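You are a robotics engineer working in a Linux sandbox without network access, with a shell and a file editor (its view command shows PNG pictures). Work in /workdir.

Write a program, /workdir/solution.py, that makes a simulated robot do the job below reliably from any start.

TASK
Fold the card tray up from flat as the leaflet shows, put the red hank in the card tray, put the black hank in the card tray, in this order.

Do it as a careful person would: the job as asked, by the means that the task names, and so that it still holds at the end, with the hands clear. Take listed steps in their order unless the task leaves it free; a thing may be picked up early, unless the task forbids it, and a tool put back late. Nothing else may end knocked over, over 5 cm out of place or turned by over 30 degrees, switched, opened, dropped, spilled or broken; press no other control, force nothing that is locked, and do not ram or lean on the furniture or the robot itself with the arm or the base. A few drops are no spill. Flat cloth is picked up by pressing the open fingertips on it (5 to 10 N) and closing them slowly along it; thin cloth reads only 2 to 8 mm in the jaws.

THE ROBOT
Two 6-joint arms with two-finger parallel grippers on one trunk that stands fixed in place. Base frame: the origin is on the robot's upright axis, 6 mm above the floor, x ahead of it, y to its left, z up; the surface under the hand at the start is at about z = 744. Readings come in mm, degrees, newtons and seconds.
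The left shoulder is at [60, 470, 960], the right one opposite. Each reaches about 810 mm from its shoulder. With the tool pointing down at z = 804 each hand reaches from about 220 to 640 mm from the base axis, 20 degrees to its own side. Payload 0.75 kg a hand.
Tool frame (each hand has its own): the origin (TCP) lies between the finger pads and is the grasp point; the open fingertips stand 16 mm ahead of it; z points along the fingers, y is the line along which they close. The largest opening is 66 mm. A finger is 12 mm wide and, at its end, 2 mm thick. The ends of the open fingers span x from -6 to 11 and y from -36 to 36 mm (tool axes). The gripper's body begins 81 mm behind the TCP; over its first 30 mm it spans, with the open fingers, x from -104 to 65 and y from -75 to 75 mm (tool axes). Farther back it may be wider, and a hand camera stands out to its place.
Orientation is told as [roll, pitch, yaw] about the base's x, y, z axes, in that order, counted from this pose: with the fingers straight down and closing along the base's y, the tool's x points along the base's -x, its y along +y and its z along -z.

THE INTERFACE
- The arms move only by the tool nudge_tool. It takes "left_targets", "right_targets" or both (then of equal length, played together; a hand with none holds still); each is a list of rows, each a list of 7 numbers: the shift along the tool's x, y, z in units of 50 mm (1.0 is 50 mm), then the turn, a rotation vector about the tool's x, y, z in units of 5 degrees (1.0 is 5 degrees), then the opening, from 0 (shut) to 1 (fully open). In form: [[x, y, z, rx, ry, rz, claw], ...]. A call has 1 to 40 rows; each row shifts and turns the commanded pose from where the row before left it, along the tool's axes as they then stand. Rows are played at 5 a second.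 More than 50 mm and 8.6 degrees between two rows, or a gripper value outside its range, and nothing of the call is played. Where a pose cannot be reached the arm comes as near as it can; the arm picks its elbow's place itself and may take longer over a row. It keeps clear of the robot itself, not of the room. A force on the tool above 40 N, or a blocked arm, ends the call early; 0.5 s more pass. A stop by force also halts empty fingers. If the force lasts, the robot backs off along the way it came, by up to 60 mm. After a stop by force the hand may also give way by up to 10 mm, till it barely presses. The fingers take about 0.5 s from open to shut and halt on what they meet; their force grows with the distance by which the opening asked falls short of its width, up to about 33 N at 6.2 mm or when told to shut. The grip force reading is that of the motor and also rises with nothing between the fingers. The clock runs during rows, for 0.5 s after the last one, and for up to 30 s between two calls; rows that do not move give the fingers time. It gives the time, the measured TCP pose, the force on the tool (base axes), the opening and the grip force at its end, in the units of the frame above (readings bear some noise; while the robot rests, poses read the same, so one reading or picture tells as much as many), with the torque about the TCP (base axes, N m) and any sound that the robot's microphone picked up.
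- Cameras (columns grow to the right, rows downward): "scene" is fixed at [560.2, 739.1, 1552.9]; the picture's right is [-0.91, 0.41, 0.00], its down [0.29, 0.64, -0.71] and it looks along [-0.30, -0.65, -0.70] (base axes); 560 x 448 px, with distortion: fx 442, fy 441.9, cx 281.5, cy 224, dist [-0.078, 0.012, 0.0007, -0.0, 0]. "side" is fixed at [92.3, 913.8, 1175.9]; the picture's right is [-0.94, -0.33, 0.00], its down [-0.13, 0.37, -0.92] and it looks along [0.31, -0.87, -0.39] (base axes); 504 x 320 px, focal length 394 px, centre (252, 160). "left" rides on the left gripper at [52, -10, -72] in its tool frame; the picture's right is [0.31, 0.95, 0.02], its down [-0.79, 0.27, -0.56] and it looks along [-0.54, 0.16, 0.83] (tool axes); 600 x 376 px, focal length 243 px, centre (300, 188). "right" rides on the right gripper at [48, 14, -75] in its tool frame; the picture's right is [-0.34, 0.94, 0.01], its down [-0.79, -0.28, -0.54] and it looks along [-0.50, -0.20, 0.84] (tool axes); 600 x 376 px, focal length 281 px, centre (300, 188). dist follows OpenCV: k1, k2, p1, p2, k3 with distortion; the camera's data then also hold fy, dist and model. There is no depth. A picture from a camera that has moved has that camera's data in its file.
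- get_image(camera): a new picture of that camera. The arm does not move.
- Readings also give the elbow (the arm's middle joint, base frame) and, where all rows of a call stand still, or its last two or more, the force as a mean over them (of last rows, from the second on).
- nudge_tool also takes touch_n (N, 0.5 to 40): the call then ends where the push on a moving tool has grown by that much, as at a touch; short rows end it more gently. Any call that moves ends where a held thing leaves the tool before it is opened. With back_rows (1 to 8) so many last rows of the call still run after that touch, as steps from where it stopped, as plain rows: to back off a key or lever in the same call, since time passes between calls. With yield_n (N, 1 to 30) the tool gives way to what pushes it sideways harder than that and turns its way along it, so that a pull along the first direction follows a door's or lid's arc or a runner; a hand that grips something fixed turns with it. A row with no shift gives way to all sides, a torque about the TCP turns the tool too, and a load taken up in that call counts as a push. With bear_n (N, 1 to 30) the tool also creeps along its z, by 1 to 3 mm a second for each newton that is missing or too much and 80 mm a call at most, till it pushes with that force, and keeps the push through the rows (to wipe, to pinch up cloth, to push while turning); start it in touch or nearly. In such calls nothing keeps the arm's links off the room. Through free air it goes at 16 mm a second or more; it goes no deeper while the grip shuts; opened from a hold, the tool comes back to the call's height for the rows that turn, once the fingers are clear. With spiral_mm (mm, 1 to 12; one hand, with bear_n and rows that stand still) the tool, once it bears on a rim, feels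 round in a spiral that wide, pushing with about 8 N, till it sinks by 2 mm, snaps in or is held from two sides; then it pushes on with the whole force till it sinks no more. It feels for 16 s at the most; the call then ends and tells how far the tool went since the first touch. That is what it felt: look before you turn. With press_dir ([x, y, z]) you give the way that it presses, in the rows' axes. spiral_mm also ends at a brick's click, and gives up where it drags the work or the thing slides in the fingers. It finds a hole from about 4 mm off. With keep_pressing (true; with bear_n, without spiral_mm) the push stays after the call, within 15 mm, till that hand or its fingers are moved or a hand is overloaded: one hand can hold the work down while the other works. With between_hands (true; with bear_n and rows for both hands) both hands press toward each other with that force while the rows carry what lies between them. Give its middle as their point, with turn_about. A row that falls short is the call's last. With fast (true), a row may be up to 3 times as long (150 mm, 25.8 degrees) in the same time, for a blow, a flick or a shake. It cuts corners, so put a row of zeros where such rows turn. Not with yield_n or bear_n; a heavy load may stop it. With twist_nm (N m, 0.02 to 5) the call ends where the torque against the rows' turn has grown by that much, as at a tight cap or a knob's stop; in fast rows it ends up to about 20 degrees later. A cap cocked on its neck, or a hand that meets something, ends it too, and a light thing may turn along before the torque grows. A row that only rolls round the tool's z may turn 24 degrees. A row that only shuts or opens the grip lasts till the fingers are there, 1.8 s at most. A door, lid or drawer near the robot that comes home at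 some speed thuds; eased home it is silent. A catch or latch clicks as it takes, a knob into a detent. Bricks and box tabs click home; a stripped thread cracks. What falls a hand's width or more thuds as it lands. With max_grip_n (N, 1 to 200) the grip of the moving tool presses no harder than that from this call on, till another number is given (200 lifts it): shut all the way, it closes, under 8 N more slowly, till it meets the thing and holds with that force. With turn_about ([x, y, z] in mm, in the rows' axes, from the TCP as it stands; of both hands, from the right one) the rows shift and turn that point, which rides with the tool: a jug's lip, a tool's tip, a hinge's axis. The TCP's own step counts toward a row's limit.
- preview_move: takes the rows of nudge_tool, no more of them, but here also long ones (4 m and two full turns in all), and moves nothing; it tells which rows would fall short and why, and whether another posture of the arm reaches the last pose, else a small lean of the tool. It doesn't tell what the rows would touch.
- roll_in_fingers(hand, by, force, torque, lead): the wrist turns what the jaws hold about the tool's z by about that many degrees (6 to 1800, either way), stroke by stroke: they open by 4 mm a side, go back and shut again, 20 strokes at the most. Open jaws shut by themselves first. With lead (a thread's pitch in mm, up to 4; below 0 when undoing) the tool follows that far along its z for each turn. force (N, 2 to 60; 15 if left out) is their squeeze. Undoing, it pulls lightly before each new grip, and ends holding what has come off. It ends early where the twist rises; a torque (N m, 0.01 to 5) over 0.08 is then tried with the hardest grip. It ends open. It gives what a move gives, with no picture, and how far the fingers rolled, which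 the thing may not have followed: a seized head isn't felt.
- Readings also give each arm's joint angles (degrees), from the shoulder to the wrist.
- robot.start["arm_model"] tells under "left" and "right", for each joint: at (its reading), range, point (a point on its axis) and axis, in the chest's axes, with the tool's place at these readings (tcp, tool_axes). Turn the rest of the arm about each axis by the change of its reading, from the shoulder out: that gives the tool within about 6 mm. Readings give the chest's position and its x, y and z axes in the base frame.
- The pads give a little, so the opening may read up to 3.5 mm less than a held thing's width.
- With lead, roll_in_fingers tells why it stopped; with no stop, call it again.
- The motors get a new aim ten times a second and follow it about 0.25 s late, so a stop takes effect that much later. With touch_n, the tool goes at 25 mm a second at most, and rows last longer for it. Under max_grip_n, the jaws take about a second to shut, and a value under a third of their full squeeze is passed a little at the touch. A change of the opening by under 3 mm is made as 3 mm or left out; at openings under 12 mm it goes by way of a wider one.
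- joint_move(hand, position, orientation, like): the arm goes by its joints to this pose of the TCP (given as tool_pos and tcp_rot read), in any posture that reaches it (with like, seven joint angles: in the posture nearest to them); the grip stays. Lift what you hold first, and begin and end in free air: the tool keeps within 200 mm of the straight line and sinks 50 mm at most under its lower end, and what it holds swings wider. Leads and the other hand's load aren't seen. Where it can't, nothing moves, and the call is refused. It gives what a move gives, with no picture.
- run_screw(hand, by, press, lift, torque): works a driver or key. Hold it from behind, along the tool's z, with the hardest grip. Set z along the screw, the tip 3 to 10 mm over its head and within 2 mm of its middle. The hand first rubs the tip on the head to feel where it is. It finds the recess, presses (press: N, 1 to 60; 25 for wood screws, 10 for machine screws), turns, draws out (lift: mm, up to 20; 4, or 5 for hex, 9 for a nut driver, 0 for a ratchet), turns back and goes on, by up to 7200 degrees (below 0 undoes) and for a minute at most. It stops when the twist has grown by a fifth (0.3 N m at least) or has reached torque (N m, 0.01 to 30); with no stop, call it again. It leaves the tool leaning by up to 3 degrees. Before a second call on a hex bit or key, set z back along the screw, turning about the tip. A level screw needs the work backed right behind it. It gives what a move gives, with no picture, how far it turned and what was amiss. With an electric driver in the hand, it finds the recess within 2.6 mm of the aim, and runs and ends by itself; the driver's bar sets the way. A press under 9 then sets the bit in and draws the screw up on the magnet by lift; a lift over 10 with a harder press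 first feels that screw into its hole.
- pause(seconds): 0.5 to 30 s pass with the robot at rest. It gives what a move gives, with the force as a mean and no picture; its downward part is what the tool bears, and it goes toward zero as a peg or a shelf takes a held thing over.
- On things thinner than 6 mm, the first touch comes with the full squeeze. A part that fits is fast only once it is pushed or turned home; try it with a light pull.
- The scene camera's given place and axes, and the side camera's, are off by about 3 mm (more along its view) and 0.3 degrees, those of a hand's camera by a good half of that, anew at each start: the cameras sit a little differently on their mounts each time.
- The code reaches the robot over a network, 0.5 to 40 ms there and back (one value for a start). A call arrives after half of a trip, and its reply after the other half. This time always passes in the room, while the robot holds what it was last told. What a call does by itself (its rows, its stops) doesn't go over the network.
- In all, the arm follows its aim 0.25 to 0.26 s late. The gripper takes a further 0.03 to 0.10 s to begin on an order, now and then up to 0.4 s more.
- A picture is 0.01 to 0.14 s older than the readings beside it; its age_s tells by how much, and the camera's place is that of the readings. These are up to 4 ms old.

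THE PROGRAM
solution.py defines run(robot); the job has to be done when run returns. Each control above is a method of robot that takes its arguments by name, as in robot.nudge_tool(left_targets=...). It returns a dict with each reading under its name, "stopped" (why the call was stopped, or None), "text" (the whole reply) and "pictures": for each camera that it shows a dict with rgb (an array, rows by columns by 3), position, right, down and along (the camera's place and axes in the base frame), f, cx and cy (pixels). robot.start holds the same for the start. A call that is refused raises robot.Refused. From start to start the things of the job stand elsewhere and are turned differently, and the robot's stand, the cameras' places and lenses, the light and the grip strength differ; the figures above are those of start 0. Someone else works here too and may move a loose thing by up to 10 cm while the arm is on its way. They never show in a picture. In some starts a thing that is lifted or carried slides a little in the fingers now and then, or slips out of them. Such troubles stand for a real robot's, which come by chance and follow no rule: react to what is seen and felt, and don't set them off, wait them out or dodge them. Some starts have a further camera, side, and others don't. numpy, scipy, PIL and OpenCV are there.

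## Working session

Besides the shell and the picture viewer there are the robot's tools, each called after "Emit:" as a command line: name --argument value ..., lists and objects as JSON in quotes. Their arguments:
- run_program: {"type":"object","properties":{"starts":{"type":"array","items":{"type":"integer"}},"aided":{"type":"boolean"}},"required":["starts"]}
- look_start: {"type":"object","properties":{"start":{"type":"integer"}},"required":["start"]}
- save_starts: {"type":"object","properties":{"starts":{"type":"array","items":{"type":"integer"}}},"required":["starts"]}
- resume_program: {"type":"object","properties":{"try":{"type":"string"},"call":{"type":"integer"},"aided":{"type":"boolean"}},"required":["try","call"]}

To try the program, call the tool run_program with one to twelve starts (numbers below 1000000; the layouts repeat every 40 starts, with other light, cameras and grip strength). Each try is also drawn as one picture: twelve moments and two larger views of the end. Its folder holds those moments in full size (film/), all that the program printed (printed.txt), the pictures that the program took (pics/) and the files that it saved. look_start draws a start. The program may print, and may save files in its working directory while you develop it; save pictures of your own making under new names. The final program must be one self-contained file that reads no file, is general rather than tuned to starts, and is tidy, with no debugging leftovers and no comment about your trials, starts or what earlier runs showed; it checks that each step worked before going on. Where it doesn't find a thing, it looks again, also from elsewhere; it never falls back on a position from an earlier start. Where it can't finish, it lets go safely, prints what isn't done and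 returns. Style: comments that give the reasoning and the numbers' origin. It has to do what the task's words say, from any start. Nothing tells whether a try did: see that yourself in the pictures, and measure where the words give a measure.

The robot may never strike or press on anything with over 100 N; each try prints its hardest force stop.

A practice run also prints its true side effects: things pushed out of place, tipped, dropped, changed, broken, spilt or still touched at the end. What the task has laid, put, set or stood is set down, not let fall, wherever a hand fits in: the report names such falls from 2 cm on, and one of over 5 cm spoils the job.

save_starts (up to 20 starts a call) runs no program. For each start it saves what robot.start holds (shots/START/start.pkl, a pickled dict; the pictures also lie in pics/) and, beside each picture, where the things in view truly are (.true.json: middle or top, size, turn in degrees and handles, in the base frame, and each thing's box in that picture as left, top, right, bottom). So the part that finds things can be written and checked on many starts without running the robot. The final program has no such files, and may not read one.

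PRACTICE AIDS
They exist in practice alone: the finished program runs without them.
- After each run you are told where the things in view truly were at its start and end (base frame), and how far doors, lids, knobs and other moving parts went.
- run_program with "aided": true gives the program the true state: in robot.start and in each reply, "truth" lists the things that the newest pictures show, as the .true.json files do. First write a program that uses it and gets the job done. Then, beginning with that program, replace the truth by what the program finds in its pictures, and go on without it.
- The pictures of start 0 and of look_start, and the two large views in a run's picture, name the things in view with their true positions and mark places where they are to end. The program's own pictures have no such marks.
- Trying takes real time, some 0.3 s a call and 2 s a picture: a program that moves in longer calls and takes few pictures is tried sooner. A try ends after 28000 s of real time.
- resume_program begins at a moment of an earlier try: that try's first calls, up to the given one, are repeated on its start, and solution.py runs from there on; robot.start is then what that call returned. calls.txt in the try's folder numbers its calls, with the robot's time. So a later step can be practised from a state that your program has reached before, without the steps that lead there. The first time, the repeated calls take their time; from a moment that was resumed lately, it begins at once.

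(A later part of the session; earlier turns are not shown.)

```bash
cd /workdir && cat src/c_vision.py
```

```text
# ---------------------------------------------------------------- pictures

class Shot:
    """One picture, sorted into card (1), grey table (-1) and anything else (0)."""

    def __init__(self, name, picture, reply, palettes):
        self.name = name
        self.position = np.array(picture['position'], float)
        self.axes = np.array([picture[k] for k in ('right', 'down', 'along')], float).T
        self.focal = vec(picture['f'], picture.get('fy', picture['f']))
        self.centre = vec(picture['cx'], picture['cy']) - 0.5
        self.dist = picture.get('dist')
        self.joints = read_joints(reply, name) if name in SIDE else None
        self.tool = read_pose(reply, name) if name in SIDE else None
        rgb = cv2.GaussianBlur(np.asarray(picture['rgb'], np.float32), (0, 0), 0.7)
        self.size = np.array(rgb.shape[1::-1])
        self.light = rgb.mean(2) / np.percentile(rgb.mean(2), 90)
        # Ratios of colours do not change with shade. A camera's cast is taken from all its pictures: the table
        # and the card are the two commonest values of red over blue that lie 0.25 to 0.55 (as a log) apart.
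        r, g, b = np.log(rgb + 6).transpose(2, 0, 1)
        warm, green, lit = r - b, g - (r + b) / 2, self.light > 0.5
        counts = palettes[name] = palettes.get(name, 0) + np.histogram(warm[lit], 150, (-0.4, 1.1))[0]
        counts = np.convolve(counts, np.hanning(7), 'same')
        apart = np.arange(150) - np.arange(150)[:, None]
        pairs = np.outer(counts, counts) * ((apart > 22) & (apart < 58))
        grey, brown = np.array(np.unravel_index(pairs.argmax(), pairs.shape)) / 100 - 0.395
        self.warm = (warm - grey) / (brown - grey)
        self.green = green - np.median(green[lit & (abs(self.warm) < 0.3)] if (lit & (abs(self.warm) < 0.3)).any() else 0)
        kind = np.clip(2 * self.warm - 1, -1, 1)
        # The robot is under 0.3 of the table's brightness. Card in shade is as dark, but keeps its colour.
        sure = np.clip((self.light - np.where(kind > 0, 0.15, 0.33)) / 0.08, 0, 1)
        self.card = (kind * sure * (abs(self.green - 0.04) < 0.2) * (self.warm < 2.2)).astype(np.float32)

    def camera(self, x):
        """Where the camera truly was, by the mount's and the joints' errors in x."""
        mount = x[MOUNT[self.name]]
        position, axes = self.position + self.axes @ mount[:3], self.axes @ rot(mount[3:])
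        if self.joints is None:
            return position, axes
        (p0, R0), (p1, R1) = forward(self.name, self.joints), forward(self.name, self.joints + x[ZERO[self.name]])
        return p1 + R1 @ R0.T @ (position - p0), R1 @ R0.T @ axes

    def project(self, camera, points):
        d = (points - camera[0]) @ camera[1]
        uv = d[..., :2] / np.maximum(d[..., 2:], 1)
        if self.dist is not None:
            k1, k2, p1, p2, k3 = self.dist
            u, v = uv[..., 0], uv[..., 1]
            r2 = np.minimum(u * u + v * v, 1.5)
            k = 1 + r2 * (k1 + r2 * (k2 + r2 * k3))
            uv = np.stack([u * k + 2 * p1 * u * v + p2 * (r2 + 2 * u * u),
                           v * k + 2 * p2 * u * v + p1 * (r2 + 2 * v * v)], -1)
        return self.centre + self.focal * uv

    def shape(self, camera, panels):
        """The picture that the panels would make: 1 on card, -1 beside it."""
        mask = np.zeros(self.size[::-1] * 2, np.uint8)
        for corners, normal in panels.values():
            solid = np.r_[corners + normal * CARD / 2, corners - normal * CARD / 2]
            depth = (solid - camera[0]) @ camera[1][:, 2] - 10
            front, back = depth > 0, depth <= 0
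            if front.any():  # what lies behind the lens is cut off
                share = (depth[front, None] / (depth[front, None] - depth[back]))[..., None]
                cut = solid[front, None] + share * (solid[back] - solid[front, None])
                uv = self.project(camera, np.r_[solid[front], cut.reshape(-1, 3)])
                hull = cv2.convexHull(np.round((uv * 2 + 0.5) * 4).astype(np.int32))
                cv2.fillConvexPoly(mask, hull, 200, shift=2)
        return cv2.resize(mask, None, fx=0.5, fy=0.5, interpolation=cv2.INTER_AREA) / 100.0 - 1


def sample(image, uv):
    return map_coordinates(image, [uv[..., 1], uv[..., 0]], order=1)


def corner_table(panels):
    """All corners in one array, with their panels' normals."""
    return (np.concatenate([c for c, _ in panels.values()]),
            np.concatenate([np.broadcast_to(n, c.shape) for c, n in panels.values()]))


def match_outline(shot, x, reach):
    """Seek the model's outline in a picture, up to `reach` pixels across it.

    Gives a function of (x, corner table) for the misses in pixels, and how many points had card on both
    sides or table on both sides.
    """
    camera, panels = shot.camera(x), folded(x)
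    corners, normals = corner_table(panels)
    sizes = np.cumsum([0] + [len(c) for c, _ in panels.values()])
    following = np.concatenate([np.roll(np.arange(a, b), -1) for a, b in zip(sizes, sizes[1:])])
    counts = (np.linalg.norm(corners[following] - corners, axis=1) / 6).astype(int)
    first = np.repeat(np.arange(len(corners)), counts)
    share = np.concatenate([(np.arange(n) + 0.5) / max(n, 1) for n in counts])[:, None]
    first, share = np.r_[first, first], np.r_[share, share]  # either side of an edge may face the table
    second = following[first]
    points, along = corners[first] + share * (corners[second] - corners[first]), corners[second] - corners[first]
    uv = shot.project(camera, points)
    across = unit(shot.project(camera, points + unit(along)) - uv)[:, ::-1] * (1, -1)
    across[len(across) // 2:] *= -1
    face = np.sign(((shot.project(camera, points + normals[first]) - uv) * across).sum(1))[:, None] * CARD / 2
    uv = shot.project(camera, points + face * normals[first])
    shape = shot.shape(camera, panels)
    keep = ((sample(shape, uv + 1.5 * across) < -0.8) & (sample(shape, uv + 4 * across) < -0.8)
            & ((points - camera[0]) @ camera[1][:, 2] > 20) & (sample(shape, uv - across) > 0))
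    first, second, share, face, uv, across = (a[keep] for a in (first, second, share, face, uv, across))

    half = int(np.clip(reach / 2, 5, 14))  # the window on each side, in half pixels
    steps = np.arange(-2 * reach - half, 2 * reach + half + 1) / 2
    line = sample(shot.card, uv[:, None] + steps[:, None] * across[:, None])
    windows = np.lib.stride_tricks.sliding_window_view(line, 2 * half + 1, axis=1)
    inside, outside = windows[..., :half].mean(2), -windows[..., half + 1:].mean(2)
    score, steps, rows = inside + outside, steps[half:-half], np.arange(len(uv))
    best = np.clip((score - 0.3 * abs(steps) / reach).argmax(1), 1, len(steps) - 2) if len(uv) else rows
    before, at, after = (score[rows, best + k] for k in (-1, 0, 1))
    shift = steps[best] + np.clip((before - after) / np.minimum(before - 2 * at + after, -1e-6), -2, 2) / 4
    found = (inside[rows, best] > 0.3) & (outside[rows, best] > 0.3) & (abs(shift) < reach - 0.4)
    wrong = int((~found & (inside[:, 2 * reach] * outside[:, 2 * reach] < -0.4)).sum())
    first, second, share, face, across = (a[found] for a in (first, second, share, face, across))
    goal = (uv[found] * across).sum(1) + shift[found]

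    def misses(x, table):
        corners, normals = table
        points = corners[first] + share * (corners[second] - corners[first]) + face * normals[first]
        return (shot.project(shot.camera(x), points) * across).sum(1) - goal

    return misses, wrong


def match_fingers(shot, x, reach):
    """The same for the open fingertips, which tie a hand's camera to its tool."""
    # The three edges that bound a fingertip as its camera sees it (tool axes), from many pictures.
    edges = np.array([[(8.1, 35.9, 16), (12.15, 44.5, -4)], [(-1.55, 33.2, 16), (8.1, 33.2, 16)],
                      [(-1.55, 33.2, 16), (-8.7, 35.2, -4)]])
    edges = np.r_[edges, edges * (1, -1, 1)].repeat(6, 0)
    along = edges[:, 1] - edges[:, 0]
    points = edges[:, 0] + np.tile(np.linspace(0.2, 0.8, 6), 6)[:, None] * along
    p, R = shot.tool

    def seen(x, points):
        mount = x[MOUNT[shot.name]]
        return shot.project((shot.position + shot.axes @ mount[:3], shot.axes @ rot(mount[3:])), points @ R.T + p)

    uv = seen(x, points)
    across = unit(seen(x, points + unit(along)) - uv)[:, ::-1] * (1, -1)
    middle = vec(5, 0, 0) + np.sign(points) * (0, 38, 0)
    across *= np.sign(((uv - seen(x, middle)) * across).sum(1))[:, None]
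    steps = np.arange(-4 * reach - 4, 4 * reach + 5) / 4
    line = sample(shot.light, uv[:, None] + steps[:, None] * across[:, None])
    rise = (line[:, 8:] - line[:, :-8]) * (line[:, :-8] < 0.5)
    found = rise.max(1) > 0.15
    goal = (uv * across).sum(1) + steps[4:-4][rise.argmax(1)]
    return (lambda x, table: 3 * ((seen(x, points) * across).sum(1) - goal)[found]), 0


def refine(x, prior, spread, matchers, reaches):
    """Fit the unknowns that have a spread to the pictures, seeking ever nearer. Gives x, hits and misses."""
    x, free = x.copy(), np.flatnonzero(spread)
    nudges = np.eye(UNKNOWNS)[free] * 0.01
    for reach in reaches:
        matches = [match(shot, x, reach) for match, shot in matchers]
        scale = max(0.7, reach / 5)

        def misses(y, index=None):
            table = corner_table(folded(y))
            return [m(y, table) if index is None or index < MOUNT['scene'][0]
                    or index in MOUNT[shot.name] + ZERO.get(shot.name, []) else None
                    for (m, _), (_, shot) in zip(matches, matchers)]

        parts = misses(x)
        miss = np.concatenate(parts)
        J = np.array([np.concatenate([0 * a if b is None else (b - a) / 0.01 for a, b in zip(parts, misses(x + d, i))])
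                      for i, d in zip(free, nudges)]).T
        step, stiff = np.zeros(len(free)), np.diag(spread[free] ** -2.0)
        for _ in range(6):  # points along one edge err together, so each counts for a ninth
            weight = 1 / (scale ** 2 + (miss + J @ step) ** 2) / 9
            information = J.T @ (J * weight[:, None]) + stiff
            step = np.linalg.solve(information, stiff @ (prior - x)[free] - J.T @ (weight * miss))
        x[free] += step
    doubt = np.zeros(UNKNOWNS)
    doubt[free] = np.sqrt(np.diag(np.linalg.inv(information)))
    return x, misses(x), [wrong for _, wrong in matches], doubt


def from_above(shot, x, image, z, cell):
    """A picture's values laid on the level z: x from 100 to 750 down the rows, y from -700 to 700."""
    grid = np.stack(np.meshgrid(np.arange(100, 750, cell), np.arange(-700, 700, cell), [z], indexing='ij'), -1)[:, :, 0]
    camera = shot.camera(x)
    return sample(image, shot.project(camera, grid)) * ((grid - camera[0]) @ camera[1][:, 2] > 20), grid


def find_blank(shots, x):
    """The place, turn and rough size of the flat blank: its cut is tried everywhere on the table."""
    cell, best = 5, (0, x)
    view = sum(from_above(shot, x, shot.card, x[3] + CARD, cell)[0] for shot in shots)
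    view = cv2.copyMakeBorder(np.clip(view, -1, 1).astype(np.float32), *[64] * 4, cv2.BORDER_CONSTANT)
    for scale in (0.92, 1.0, 1.08):
        for yaw in range(-90, 90, 4):
            y = x.copy()
            y[PLACE], y[SIZE] = (0, 0, yaw), x[SIZE] * scale
            cut = np.zeros((129, 129), np.uint8)
            for corners, _ in folded(y).values():
                cv2.fillConvexPoly(cut, np.round(corners[:, 1::-1] / cell + 64).astype(np.int32), 1)
            kernel = 2.0 * cut - cv2.dilate(cut, np.ones((9, 9)))
            fit = cv2.matchTemplate(view, kernel.astype(np.float32), cv2.TM_CCORR) / abs(kernel).sum()
            if fit.max() > best[0]:
                y[:2] = np.array(np.unravel_index(fit.argmax(), fit.shape)) * cell + (100, -700)
                best = fit.max(), y
    return best
```

```bash
cd /workdir && cat src/d_motion.py src/e_look.py
```

```text
# ---------------------------------------------------------------- moving the hands

FULL_GAP = 66.0
# In free air a joint stops this far short of its command (friction), and lies this far off it (weight).
SLACK, SAG = vec(0.1, 0.75, 0.5, 0.08, 0.3, 0.27), vec(0, 0.35, -0.1, 0, 0.1, 0)
STIFFNESS = vec(43, 265, 227, 50, 70, 10) * 1000  # N mm a radian, from how far pushes deflect the joints
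MOST_LEAD = vec(5, 1, 1, 2, 2, 2)  # about 8 N at the fingers


def jacobian(hand, q):
    return np.array([forward(hand, q + d)[0] - forward(hand, q - d)[0] for d in np.eye(6)]).T / np.radians(2)


def fingertip(finger=0, gap=0.0):
    """The end of the finger on the tool's +y (1) or -y (-1) side, or the point between them, in tool axes."""
    return vec(3.3, finger * gap / 2, 16)


def leaning(spin, x=0.0, y=0.0):
    """Tool axes: straight down, turned by spin, then tipped so that the fingers point toward +x and +y."""
    return rot_x(y) @ rot_y(-x) @ rot_z(spin) @ DOWNWARD


def placed(tip, R, gap, finger=0):
    """The hand's pose (TCP, axes, opening) that puts a fingertip at a place."""
    return tip - R @ fingertip(finger, gap), R, gap


def shifted(pose, by):
    return pose[0] + by, pose[1], pose[2]


class Hands:
    """Moves the hands to true poses, making up for the joints' zero errors and friction."""

    def __init__(self, robot):
        self.robot, self.reply = robot, robot.start
        self.x = np.zeros(UNKNOWNS)
        self.command = {h: read_pose(self.reply, h) for h in SIDE}
        self.gap = {h: float(np.clip(self.reply[h + '_finger_gap'], 0, FULL_GAP)) for h in SIDE}
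        self.heading = {h: np.zeros(6) for h in SIDE}  # the way that each joint last turned
        self.lead = {h: np.zeros(6) for h in SIDE}  # how far a load held each joint back in the last move

    def pose(self, hand):
        (p, R), q = read_pose(self.reply, hand), read_joints(self.reply, hand)
        (p0, R0), (p1, R1) = forward(hand, q), forward(hand, q + self.x[ZERO[hand]])
        return p + p1 - p0, R1 @ R0.T @ R, self.gap[hand]

    def tip(self, hand, finger=0):
        p, R, gap = self.pose(hand)
        return p + R @ fingertip(finger, gap)

    def rest(self, hand):
        """The command under which the hand would stay where it is, pressing on nothing."""
        q = read_joints(self.reply, hand)
        p, R = forward(hand, q + SLACK * self.heading[hand] - SAG)
        # Stops and pressing calls shift the robot's command unseen, but seldom turn it.
        if np.linalg.norm(turn_of(R.T @ self.command[hand][1])) < 2.5:
            R = self.command[hand][1]
        return read_pose(self.reply, hand)[0] + p - forward(hand, q)[0], R

    def send(self, commands, **options):
        """Play lists of commanded poses, one row each. Gives why the robot stopped early, or None."""
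        count = len(next(iter(commands.values())))
        for start in range(0, count, 40):
            rows = {}
            for hand, poses in commands.items():
                chain = [self.command[hand]] + poses[start:start + 40]
                rows[hand + '_targets'] = [
                    [float(v) for v in (*(b[0] - a[0]) @ a[1] / 50, *turn_of(a[1].T @ b[1]) / 5,
                                        np.clip(b[2] / FULL_GAP, 0, 1))] for a, b in zip(chain, chain[1:])]
            self.reply = self.robot.nudge_tool(**rows, **options)
            stopped = self.reply['stopped']
            row = re.search(r'row (\d+)', stopped or '')
            self.played = min(count, start + (int(row.group(1)) if row else 40))
            for hand, poses in commands.items():
                self.command[hand], self.gap[hand] = poses[self.played - 1][:2], poses[self.played - 1][2]
            if stopped:
                return stopped
        return None

    def move(self, paths, step=20.0, firm=False, **options):
        """Move hands through their lists of poses, by `step` mm a row at most.

        A firm move expects the load that held the last move back, and leads it by as much.
        """
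        chains = {hand: [self.pose(hand)] for hand in paths}
        for goals in zip(*paths.values()):
            legs = [(chain, chain[-1], goal, turn_of(chain[-1][1].T @ goal[1]))
                    for chain, goal in zip(chains.values(), goals)]
            rows = 1 + int(max(max(np.linalg.norm(b[0] - a[0]) / step, np.linalg.norm(turn) / 5)
                               for _, a, b, turn in legs))
            for chain, a, b, turn in legs:
                chain += [(a[0] + t * (b[0] - a[0]), a[1] @ rot(t * turn), a[2] + t * (b[2] - a[2]))
                          for t in np.arange(1, rows + 1) / rows]
        commands, headings, aims = {}, {}, {}
        for hand, chain in chains.items():
            joints = [inverse(hand, p, R) for p, R, _ in chain]
            if any(q is None for q in joints):
                raise Failed(f'a place is out of the {hand} arm\'s reach')
            if not firm:
                self.command[hand], self.lead[hand] = self.rest(hand), np.zeros(6)
            commands[hand], headings[hand] = [], [self.heading[hand]]
            for before, q, (_, _, gap) in zip(joints, joints[1:], chain[1:]):
                headings[hand].append(np.clip(headings[hand][-1] + (q - before) / 0.1, -1, 1))
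                aims[hand] = q - self.x[ZERO[hand]] + self.lead[hand]
                commands[hand].append((*forward(hand, aims[hand] + SLACK * headings[hand][-1] - SAG), gap))
        stopped = self.send(commands, **options)
        for hand in paths:
            self.heading[hand] = headings[hand][self.played]
            self.lead[hand] = np.clip(aims[hand] - read_joints(self.reply, hand), -MOST_LEAD, MOST_LEAD) * (not stopped)
        return stopped

    def give(self, hand):
        """The matrix of how far (mm) the command must lead the hand to push with 1 N: the joints are springs."""
        J = jacobian(hand, read_joints(self.reply, hand))
        return J / STIFFNESS @ J.T

    def shift(self, hand, steps, **options):
        """Shift the command, one step a row, keeping whatever push it has built up."""
        p, R = self.command[hand]
        return self.send({hand: [(p + d, R, self.gap[hand]) for d in np.cumsum(steps, 0)]}, **options)

    def bear(self, hand, force, steps, **options):
        """Shift while the robot keeps up a force. Its command has to creep the way that the arm gives."""
        way = unit(self.give(hand) @ force)
        return self.shift(hand, steps, bear_n=float(np.clip(force @ way, 1, 30)),
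                          press_dir=[float(v) for v in way @ self.command[hand][1]], **options)

    def force(self, hand):
        return np.array(self.reply[hand + '_wrist_force'], float)

    def ease(self, hand):
        """Take the push out of a hand's command."""
        for _ in range(3):
            if np.linalg.norm(self.force(hand)) > 5:
                self.shift(hand, [self.give(hand) @ self.force(hand) * 0.2] * 4)

    def swing(self, hand, start, goal):
        """Poses from one to another along which each joint turns evenly."""
        q0, q1 = inverse(hand, *start[:2]), inverse(hand, *goal[:2])
        if q0 is None or q1 is None:
            raise Failed(f'a place is out of the {hand} arm\'s reach')
        return [(*forward(hand, q0 + t * (q1 - q0)), goal[2]) for t in np.linspace(0.125, 1, 8)]


# ---------------------------------------------------------------- looking

class Eyes(Hands):
    """Keeps x, the estimate of tray, cameras and arms, up to date."""

    def __init__(self, robot):
        super().__init__(robot)
        self.palettes = {}
        self.fixed = [name for name in ('scene', 'side') if name in robot.start['pictures']]
        for name, picture in robot.start['pictures'].items():
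            Shot(name, picture, robot.start, self.palettes)

    def shoot(self, name):
        return Shot(name, self.robot.get_image(camera=name)['pictures'][name], self.reply, self.palettes)

    def park(self):
        """Both hands high and wide, out of the fixed cameras' view of the table's middle."""
        self.move({h: self.swing(h, self.pose(h), (vec(300, 430 * s, 1030), leaning(-45 * s), FULL_GAP))
                   for h, s in SIDE.items()}, 35)

    def survey(self):
        """Find the blank, and calibrate cameras and arms on its outline."""
        guess = np.zeros(UNKNOWNS)
        guess[TABLE], guess[SIZE] = 747, (215, 145, 57)
        spread = np.zeros(UNKNOWNS)
        spread[PLACE + TABLE + SIZE] = 50, 50, 20, 8, 20, 12, 5
        for name in self.fixed:
            spread[MOUNT[name]] = 3, 3, 6, 0.35, 0.35, 0.35
        for hand in SIDE:
            spread[MOUNT[hand] + ZERO[hand]] = 1.5, 2, 2.5, 0.17, 0.17, 0.17, 1.5, 0.6, 0.6, 3, 2, 2
        self.park()
        shots = [self.shoot(name) for name in self.fixed]
        score, guess = find_blank(shots[:1], guess)
        matchers = [(match_outline, shot) for shot in shots]
        x = refine(guess, guess, spread, matchers, (10, 6, 3))[0]
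        for hand, s in SIDE.items():
            home = self.pose(hand)
            for spin, lean_x, lean_y, aim, height in ((90, 10, 10, (-30, 150), 130), (45, 15, 25, (0, 20), 170),
                                                      (0, 10, 15, (-90, 30), 130), (135, 5, 25, (20, 80), 130),
                                                      (90, 5, 42, (0, 90), 100), (90, 0, 20, (-30, -20), 110)):
                R = leaning(-s * spin, lean_x, -s * lean_y)
                tip = to_base(x, aim[0], s * aim[1], 0) + R[:, 2] * height / R[2, 2]
                tip[0] = np.clip(tip[0], 290, 400)
                while inverse(hand, tip + vec(10, -10 * s, 0), R) is None:
                    tip[1] += 10 * s
                self.move({hand: self.swing(hand, self.pose(hand), placed(tip, R, FULL_GAP))}, 35)
                shots.append(self.shoot(hand))
                matchers.append((match_outline, shots[-1]))
            matchers += [(match_fingers, shot) for shot in shots[-2:]]
            self.move({hand: self.swing(hand, self.pose(hand), home)}, 35)
        self.x, misses, wrong, _ = refine(x, guess, spread, matchers, (40, 25, 15, 8, 5, 3, 3))
        return shots, misses, wrong
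```

```bash
cd /workdir && cat dev/dbg.py dev/x0.py dev/p0.py dev/p1.py dev/p2.py dev/x14.py
```

```text
import builtins,pickle,time
np.set_printoptions(precision=1,suppress=True,linewidth=200)
_out=open('out.txt','w')
def print(*a): builtins.print(*a,file=_out,flush=True)
SH={'front wall':'F','back wall':'B','left front ear':'lf','left back ear':'lb','right front ear':'rf','right back ear':'rb','left outer wall':'Lo','left wall top':'Lt','left inner wall':'Li','right outer wall':'Ro','right wall top':'Rt','right inner wall':'Ri'}
class Spy:
    """wraps the robot: logs pictures, readings and truth"""
    def __init__(s,robot):
        s.robot=robot; s.start=robot.start; s.T={}; s.log=[]; s.n=0; s.take(s.start)
        for c,p in s.start.get('pictures',{}).items(): s.log.append(dict(cam=c,pic=p,r=s.r,T=dict(s.T),n=0))
    def take(s,r):
        for t in r.get('truth',[]): s.T[t['name']]=t
        if 'left_tool_pos' in r: s.r={k:v for k,v in r.items() if k not in('pictures','truth','text','arm_model')}
    def __getattr__(s,name):
        def f(**kw):
            r=getattr(s.robot,name)(**kw); s.n+=1; s.take(r)
            if name=='get_image': s.log.append(dict(cam=kw['camera'],pic=r['pictures'][kw['camera']],r=s.r,T=dict(s.T),n=s.n))
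            else:
                ex=[l for l in r['text'].split('\n') if not l.startswith(('time','left_','right_','chest','left joints','right joints','truth','stops so far')) and 'as much as was asked' not in l]
                if ex: print('   >>',s.n,[e[:170] for e in ex])
            return r
        return f
    def state(s):
        if 'card tray' not in s.T: return ''
        c=s.T['card tray']
        return ' '.join(f"{v}{s.T['card tray '+k]['now']:.0f}" for k,v in SH.items() if 'card tray '+k in s.T and abs(s.T['card tray '+k]['now'])>1.5)+f" | {c['centre'][0]:.0f},{c['centre'][1]:.0f},{c['centre'][2]:.0f} y{(c['yaw']+180)%180-90:.0f} t{c['tilt']}"
    def dump(s,**kw):
        for d in s.log:
            if 'rgb' in d['pic']: d['pic']=dict(d['pic']); d['pic']['png']=cv2.imencode('.png',d['pic'].pop('rgb'))[1]
        pickle.dump(dict(log=s.log,**kw),open('log.pkl','wb'))
def run(robot):
    spy=Spy(robot)
    try: go(spy)
    except Exception:
        import traceback; print(traceback.format_exc())
    finally: spy.dump()
X0=[426.47, -3.079, -5.089, 745.13, 203.809, 141.566, 55.918, 0.0, 0.0, 0.0, 0.0, 0.0, 0.0, 0.0, 0.0, 0.0, 0.0, 0.0, 0.0, 0.251, -0.207, 0.932, 0.157, -0.317, -0.347, 0.811, 0.9, -5.247, 0.174, -0.055, 0.026, -1.253, 1.53, 1.765, -0.138, -0.073, -0.045, 0.23, -1.216, 0.151, -0.119, -0.024, 0.056, -1.262, -0.283, 0.214, 2.428, 1.065, -0.07, 1.479, 0.103, 0.023, -2.452, -1.681, 1.992]
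class P(Eyes):
    def __init__(s,spy,x):
        Hands.__init__(s,spy); s.x=np.array(x); s.spy=spy; s.palettes={}; s.fixed=['scene','side']
        for h in SIDE:
            if s.gap[h]<2: s.gap[h]=0.
    def send(s,c,**k):
        r=Hands.send(s,c,**k)
        if r and 'force on the tool passed' in r: raise Failed(r)
        return r
    def move(s,paths,step=20,**k):
        for i in range(3):
            r=Hands.move(s,paths,step,**k)
            if not(r and 'held thing' in r): break
            for h in paths: s.command[h]=read_pose(s.reply,h)
        return r
    def show(s,tag,h,f=0): print(tag,s.spy.n,to_tray(s.x,s.tip(h,f)),(np.array(s.reply[h+'_wrist_force'])@rot_z(s.x[2])).round(),s.spy.state())
    def at(s,tip,R,gap=0,f=0): return placed(to_base(s.x,tip),rot_z(s.x[2])@R,gap,f)
    def up(s,h,z=85):
        d=z-to_tray(s.x,s.tip(h))[2]
        return shifted(s.pose(h),max(d,0)*UP)
    def goto(s,h,pose,z=85):
        if np.linalg.norm(s.force(h))>9: s.ease(h)
        a=s.up(h,z); b=shifted(pose,max(0,s.x[3]+z-(pose[0]+pose[1]@fingertip())[2])*UP)
        s.move({h:[a]+s.swing(h,a,b)},30); s.move({h:[pose]},12)
    def hold(s,h,X,Y,side=0*UP,force=26,lean=30,spin=0):
        s.goto(h,s.at((X,Y,6),leaning(spin,0,-lean*SIDE[h])))
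        s.bear(h,-15*UP,np.zeros((6,3))); F=rot_z(s.x[2])@side-force*UP
        for k in range(2): s.show('  h',h); s.shift(h,[s.give(h)@(F+s.force(h))*.2]*4)
        s.bear(h,-force*UP,np.zeros((4,3)),keep_pressing=True); s.show('hold',h)
    def look(s):
        S=[s.shoot(n) for n in s.fixed+list(SIDE)]
        for n,i in NAMES.items():
            if 'card tray '+n in s.spy.T: s.x[i]=s.spy.T['card tray '+n]['now']
        sp=np.zeros(UNKNOWNS); sp[PLACE]=30,30,10
        s.x,m,wr,_=refine(s.x,s.x,sp,[(match_outline,a) for a in S],(20,10,5,3)); print('look',s.spy.n,s.x[:3].round(2).tolist(),[(len(a),round(np.median(abs(a)),2)) for a in m if len(a)],wr,s.spy.state())
    def press(s,h,force,steps):
        side=unit(np.cross(UP,s.tip(h)-shoulder(h))); force=force-side*(force@side)
        return s.shift(h,steps,bear_n=float(np.clip(np.linalg.norm(force),1,30)),press_dir=[float(v) for v in unit(force)@s.command[h][1]])
    def prise(s,h,edge,n,r,R,upto=45,F=7,z=85,lift=3):
        f=int(np.sign(R[:,1]@n)); T=rot_z(s.x[2]); edge=edge+UP*4.8*abs(R[2,0])
        s.goto(h,s.at(edge+16*n+8*UP,R,66,f),z); s.move({h:[s.at(edge+6*n,R,66,f),s.at(edge-UP,R,66,f)]},4); s.show('down',h,f)
        side=unit(np.cross(UP,s.tip(h)-shoulder(h))); C=s.give(h)
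        hinge=edge-r*n; u=lambda a:T@(n*cos(a)+UP*sin(a))
        s.shift(h,[C@(-2*UP-2*u(0))/4]*4); s.show('touch',h,f)
        s.shift(h,[C@(-(F-4)*u(0))/4]*4); s.show('load',h,f)
        s.press(h,-F*u(0),np.zeros((4,3))); s.show('press',h,f)
        lead=lambda a:u(a)*r+C@(lift*u(a+90)-(F-2)*u(a))
        last=u(0)*r+C@(-2*UP-(F-2)*u(0)); da=np.degrees(8/r); a=-da
        for k in range(20):
            if s.press(h,-F*u(max(0,a+da/2)),[(lead(a+da)-last)/5]*5): break
            d=to_tray(s.x,s.tip(h,f))-hinge; a=np.degrees(np.arctan2(d[2],d@n)); last=lead(a)
            s.show(('up',round(a),round(np.hypot(d[2],d@n),1)),h,f)
            if np.hypot(d[2],d@n)<r*.87: break
            if a>upto:
                s.spy.pause(seconds=3)
                s.shift(h,[(u(a*.6)*r-C@u(a*.6)*(F-2)-last)/10]*10); s.show('back',h,f); a*=.6
                s.shift(h,[s.give(h)@u(a)*(F-2)/8]*8); s.show('eased',h,f); break
        s.move({h:[shifted(s.pose(h),12*u(a)+5*UP)]},5); s.show('free',h,f)
    def sweep(s,h,side,Y,R):
        L,W,H=s.x[SIZE]; n=vec(side,0,0); f=int(np.sign(R[:,1]@n)); hinge=vec(side*W/2,Y,1.5); u=lambda a:n*cos(a)+UP*sin(a)
        at=lambda a,o=0:s.at(hinge+H*u(a)-14*u(max(a,78))+u(a-90)*1.5+o*n,R,66,f)
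        a=s.x[WALL[side]]; s.goto(h,at(a,10),70)
        s.move({h:[at(b) for b in np.linspace(a,120,7)]},8); s.show('120',h,f)
        for b in (128,136): s.move({h:[at(b)]},8); s.show(b,h,f)
        s.spy.pause(seconds=8); s.move({h:[at(110),at(80,8)]},10)
NAMES={'front wall':7,'back wall':8,'right front ear':9,'left front ear':10,'right back ear':11,'left back ear':12,'right outer wall':13,'right wall top':14,'right inner wall':15,'left outer wall':16,'left wall top':17,'left inner wall':18}
def ear(s,side,end):
    h='left' if end>0 else 'right'; L,W,H=s.x[SIZE]
    def at(a,gap,z=14):
        tilt=rot_y(side*np.interp(a,(0,45,120),(8,6,0)))
        R=tilt@rot_z(side*end*(a-90))@DOWNWARD
        return s.at(vec(side*W/2,end*(L/2-PLY),0)+tilt@vec(-side*sin(a)*42,end*cos(a)*42,z),R,gap)
    s.goto(h,at(0,44,H+15),H+20); s.move({h:[at(0,44,H-10),at(0,20),at(0,6)]+[at(a,6) for a in range(15,46,15)]},10); s.show('45',h)
    s.move({h:[at(a,6) for a in range(60,121,15)]},10); s.show('120',h)
    for a in (135,145): s.move({h:[at(a,6)]},8); s.show(a,h)
    s.spy.pause(seconds=5); s.move({h:[at(135,14),at(120,18),at(100,24),at(85,30),at(85,30,H+25)]},12); s.show('off',h)
def fold_end(s,end,lean=40):
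    h='left' if end>0 else 'right'; L,W,H=s.x[SIZE]
    def at(d,z,lean,gap,lead=1):
        R=leaning(0,0,-end*lean); return s.at((-15,end*(L/2-d),z),R,gap,-end*lead)
    s.goto(h,at(-2*H-25,14,lean,6),25)
    for p in ((-H-45,14,lean,6),(-H-10,28,lean,12),(-45,48,lean,36),(-20,H+4,lean,40),(0,H+12,lean,40),(28,H+10,lean,40),(-1.5,H-17,25,38,-1),(-1.5,H-19,10,34,-1),(-1.5,H-22,0,27,-1),(-1.5,H-27,0,18,-1),(-1.5,H-30,0,10,-1),(3.4,H-30,0,0,0)):
        s.move({h:[at(*p)]},8); s.show(p,h,-end*(p[4] if len(p)>4 else 1))
        if p[0]==28: s.shoot('side');s.shoot('scene')
    s.spy.pause(seconds=1); s.show(s.reply[h+'_finger_gap'],h)
    for p in ((3.4,H-30,0,16,0),(3.4,12,0,16,0),(3.4,12,0,0,0),(3.4,12,0,0,0),(3.4,12,0,24,0),(3.4,H+20,0,24,0)):
        s.move({h:[at(*p)]},8); s.show((p,s.reply[h+'_finger_gap']),h)
def ear_push(s,side,end):
    h='left' if end>0 else 'right'; L,W,H=s.x[SIZE]; R=leaning(0,0,-end*12)
    hinge=vec(side*(W/2+(H-4)*cos(s.x[WALL[side]])),end*(L/2-PLY),H-4)
    at=lambda a,r=45:s.at(hinge+r*vec(-side*sin(a),end*cos(a),0)+R[:,2]*24,R)
    s.goto(h,at(-35),H+20)
    for a in range(-15,106,30): s.move({h:[at(a-15),at(a)]},10); s.show(a,h)
    for a in (115,125): s.move({h:[at(a)]},8); s.show(a,h)
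    s.spy.pause(seconds=5); s.move({h:[at(100),at(75),at(50),shifted(at(50),45*UP)]},12); s.show('off',h)
def wedge(s,end):
    h,o=('left','right')[::end]; L,W,H=s.x[SIZE]; a0=s.x[WALL[-1]]
    def grip(a,gap,u=H-25,roll=0):
        tilt=rot_y(a-90); Q=rot_y(roll); c=vec(W/2,0,0)
        return s.at(c+Q@(vec(-W/2,-end*35,1.5)+tilt@UP*u-c),Q@tilt@leaning(end*90,0,end*20),gap)
    def at(d,z): return s.at((-45,end*(L/2+2*H+PLY-d),z),leaning(0,0,-end*45),66,end)
    s.goto(h,at(-15,9),70)
    s.goto(o,grip(a0,44,H+15),H+20); s.move({o:[grip(a0,44,H-10),grip(a0,20),grip(a0,0),grip(a0,0),grip(88,0)]},10); s.show(('pinch',s.reply[o+'_finger_gap']),o)
    s.move({o:[grip(88,0,roll=r) for r in(8,16)]},8); s.show('rolled',o); s.shoot(h); s.shoot('side')
    s.move({h:[at(14,9)]},8); s.show('under',h,end)
    s.move({o:[grip(88,0,roll=r) for r in(8,0)]},8); s.shift(o,[s.give(o)@UP*-12/5]*5); s.show('down',o)
    s.move({h:[at(35,22),at(55,45)]},8); s.show('wedged',h,end); s.spy.pause(seconds=2)
    s.move({h:[at(10,30),at(-20,35)]},10); s.show('out',h,end)
def across(s,h): return unit(np.cross(UP,s.tip(h)-shoulder(h)))
def sideways(s,h,force):
    t=across(s,h); return s.give(h)@t*((force+s.force(h))@t)
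def hold(s,h,X,Y,brace=0*UP,force=22,lean=25):
    s.goto(h,s.at((X,Y,6),leaning(0,0,-lean*SIDE[h])))
    s.bear(h,-force*UP,np.zeros((8,3)))
    s.bear(h,-force*UP,[sideways(s,h,rot_z(s.x[2])@brace)/6]*6+[0*UP]*2,keep_pressing=True); s.show('hold',h)
    if s.force(h)[2]<14: raise Failed('hold')
P.hold=hold
def prise(s,h,side,Y,R,F,upto):
    L,W,H=s.x[SIZE]; n=vec(side,0,0); a=a0=s.x[WALL[side]]; T=rot_z(s.x[2]); f=int(np.sign(R[:,1]@n))
    edge=vec(side*(W/2+H*cos(a)),Y,4.8*abs(R[2,0])); u=lambda a:T@(n*cos(a)+UP*sin(a))
    s.goto(h,s.at(edge+16*n+8*UP,R,66,f),70); s.move({h:[s.at(edge+6*n,R,66,f),s.at(edge-UP,R,66,f)]},4); s.show('down',h,f)
    C=s.give(h); s.shift(h,[C@(-2*UP-2*u(0))/4]*4); s.shift(h,[sideways(s,h,-F*u(0))/6]*6); s.show('load',h,f)
    s.press(h,-(F-2)*u(0),np.zeros((4,3))); s.show('press',h,f)
    hinge=s.tip(h,f)-H*u(a0)
    for k in range(20):
        want=3.5*u(a+94)-F*u(a+4)
        if s.press(h,-(F-2)*u(a+4),[(8*u(a+94)+(k==0)*5*UP+sideways(s,h,want))/5]*5): break
        d=s.tip(h,f)-hinge; a=np.degrees(np.arctan2(d[2],d@u(0))); r=d@u(a)
        s.show(('up',round(a),round(r,1)),h,f)
        if r<H*.9: break
        if a>upto:
            s.spy.pause(seconds=4)
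            s.shift(h,[(H*u(a*.5)-H*u(a)-5*UP+sideways(s,h,-F*u(a*.5)))/10]*10); s.show('back',h,f); a*=.5
            s.shift(h,[(sideways(s,h,0*UP)+4*u(a))/8]*8); s.show('eased',h,f); break
    s.move({h:[shifted(s.pose(h),12*u(a)+5*UP)]},5); s.show('free',h,f)
def wall(s,side,h):
    L,W,H=s.x[SIZE]; o='left' if h=='right' else 'right'; e=SIDE[h]; n=vec(side,0,0)
    Y=45 if side<0 else 70
    s.hold(o,-25*side,e*(Y-32),7*n)
    for k in range(4):
        a=s.x[WALL[side]]
        if a>21: break
        prise(s,h,side,e*Y,leaning(e*90,-12*side,-e*26),*((10,24) if a<3 else (6,52))); s.look()
    else: raise Failed('prise')
    s.hold(o,0,-e*35,3*n,force=22,lean=25)
    R=leaning(e*90,-5*side,-e*22); f=int(np.sign(R[:,1]@n)); hinge=vec(side*W/2,e*40,1.5); u=lambda a:n*cos(a)+UP*sin(a)
    at=lambda a,o=0:s.at(hinge+H*u(a)-13*u(max(a,78))+u(a-90)*1.5+o*n,R,50,f)
    a=s.x[WALL[side]]; s.goto(h,at(a,10),70)
    s.move({h:[at(b) for b in np.linspace(a,80,4)]},8); s.show('80',h,f)
    for b in (100,120,135,141,142): s.move({h:[at(b)]},5,firm=True); s.show((b,s.lead[h]),h,f)
    s.spy.pause(seconds=10); s.show('held',h,f); s.move({h:[at(110),at(80,8),shifted(at(80,8),30*UP)]},8); s.show('off',h,f)
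    s.goto(o,s.at((0,-e*170,100),leaning(0,0,e*25),66)); s.look()
def drag(s,side,h,goal):
    L,W,H=s.x[SIZE]; e=SIDE[h]; a0=s.x[WALL[side]]
    def grip(gap,u=H-25):
        tilt=rot_y(side*(90-a0)); return s.at(vec(side*W/2,e*20,1.5)+tilt@UP*u,tilt@leaning(e*90,0,-e*10),gap)
    s.goto(h,grip(44,H+15),H+20); s.move({h:[grip(44,H-10),grip(20),grip(0),grip(0),grip(0)]},10); s.show(('pinch',s.reply[h+'_finger_gap']),h)
    s.x[PLACE]=goal; s.move({h:[grip(0)]},8); s.show('dragged',h)
    s.move({h:[grip(30),grip(40,H+25)]},10); away(s,h); s.look()
def wedge(s,end):
    h,o=('left','right')[::end]; L,W,H=s.x[SIZE]; a0=s.x[WALL[-1]]; R0=2*H+PLY
    def grip(a,gap,u=H-25,roll=0):
        tilt=rot_y(a-90); Q=rot_y(roll); c=vec(W/2,0,0)
        return s.at(c+Q@(vec(-W/2,-end*35,1.5)+tilt@UP*u-c),Q@tilt@leaning(end*90,0,end*20),gap)
    def at(r,a): return s.at((np.interp(a,(10,50),(-45,-30)),end*(L/2+r*cos(a)),r*sin(a)),leaning(0,0,-end*45),66,end)
    s.goto(h,at(R0+15,4),70)
    s.goto(o,grip(a0,44,H+15),H+20); s.move({o:[grip(a0,44,H-10),grip(a0,20),grip(a0,0),grip(a0,0),grip(86,0)]},10); s.show(('pinch',s.reply[o+'_finger_gap']),o)
    s.move({o:[grip(86,0,roll=r) for r in(8,16)]},8); s.show('rolled',o)
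    s.move({h:[at(R0-16,5)]},8); s.show('under',h,end)
    s.move({o:[grip(86,0,roll=8),grip(86,0)]},8); s.shift(o,[s.give(o)@UP*-16/5]*5); s.show('down',o)
    s.move({h:[at(R0-22,a) for a in range(12,93,10)]},8); s.show('up',h,end)
    s.spy.pause(seconds=5)
    s.move({h:[at(R0-22,a) for a in(70,55,42)]+[at(R0+25,42)]},10); s.show('out',h,end)
    s.ease(o); s.move({o:[grip(82,30),grip(82,40,H+20)]},10); s.show('off',o)
def away(s,h): s.goto(h,s.at((0,SIDE[h]*190,100),leaning(0,0,-SIDE[h]*25),66))
def upright(s,h,side):
    L,W,H=s.x[SIZE]; e=SIDE[h]; R=leaning(e*90,0,-e*15); n=vec(side,0,0); f=int(np.sign(R[:,1]@n))
    at=lambda o,z:s.at((side*(W/2+1.5+o),e*45,z),R,30,f)
    s.goto(h,at(20,H-12),2*H+10); s.move({h:[at(0,H-12)]},5); s.show('upright',h,f); s.spy.pause(seconds=2); s.move({h:[at(14,H-12),at(14,H+20)]},5); s.show('off',h,f)
def fold_end(s,end,skip=0):
    h,o=('left','right')[::end]; L,W,H=s.x[SIZE]
    def at(p,lean=30,gap=60):
        return s.at((0,end*(L/2-p[0]),p[1]),leaning(0,0,-end*lean),gap,-end)
    d=lambda a:vec(-cos(a),sin(a))
    def lead(Lo,th,r=42): return vec(0,1.5)+H*d(Lo)+2*PLY*d((Lo+90+th)/2)+r*d(90+th)+2*d(th)
    def both(Lo,th,r):
        a=lead(Lo,th,r); b=min(H-14,a[1])*d(Lo)+1.5*d(Lo-90); v=a-b
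        return at(a,np.degrees(np.arctan2(v[1],v[0])),np.linalg.norm(v))
    if not skip:
        s.goto(h,at((-2*H,H+5)),2*H+10)
        s.move({h:[at(lead(a,a-85)) for a in (45,60,75,88)]+[at(lead(91,t)) for t in(20,45)]},10); s.show('45',h,-end)
        s.move({h:[at(lead(89,65,41))]},6); s.show('65',h,-end)
    for p in ((85,80,38),(85,95,34),(85,110,30),(86,125,28),(88,145,30),(89,150,H-12))[skip:]:
        s.move({h:[both(*p)]},6); s.show((p,lead(*p)),h,-end)
        if np.linalg.norm(s.force(h))>28: return
    mid=lambda z,gap:s.at((0,end*(L/2-max(PLY,gap/2-1.5)),z),DOWNWARD,gap)
    for p in ((20,24),(22,19),(24,14),(25,10),(25,0),(25,0)):
        s.move({h:[mid(*p)]},1); s.show((np.array(p),s.reply[h+'_finger_gap'],s.reply[h+'_grasp_force']),h)
    mid=lambda z,gap:s.at((0,end*(L/2-PLY),z),DOWNWARD,gap)
    for p in ((25,16),(25,30),(H+20,30)):
        s.move({h:[mid(*p)]},8); s.show((np.array(p),s.reply[h+'_finger_gap']),h)
def go(spy):
    s=P(spy,X0); s.x[:19]=[387.962, -4.08, -1.396, 745.13, 203.809, 141.566, 55.918, 84.6, 78.1, 72.1, 80.7, 82.4, 83.6, 0.3, 0.1, -0.0, 41.6, 1.3, 1.4]
    end=1; h='left'; L,W,H=s.x[SIZE]; s.gap[h]=0
    mid=lambda z,gap:s.at((0,end*(L/2-PLY),z),DOWNWARD,gap)
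    for p in ((25,0),(21,0),(17,0),(13,0)):
        s.move({h:[mid(*p)]},1,max_grip_n=8); s.show((np.array(p),s.reply[h+'_finger_gap'],s.reply[h+'_grasp_force']),h)
    for p in ((13,0),(13,0),(13,16),(15,30),(H+20,30)):
        s.move({h:[mid(*p)]},8,max_grip_n=200); s.show((np.array(p),s.reply[h+'_finger_gap']),h)
    print({k:v for k,v in s.reply.items() if k not in('truth','text','pictures')}.keys())
    s.look()
```

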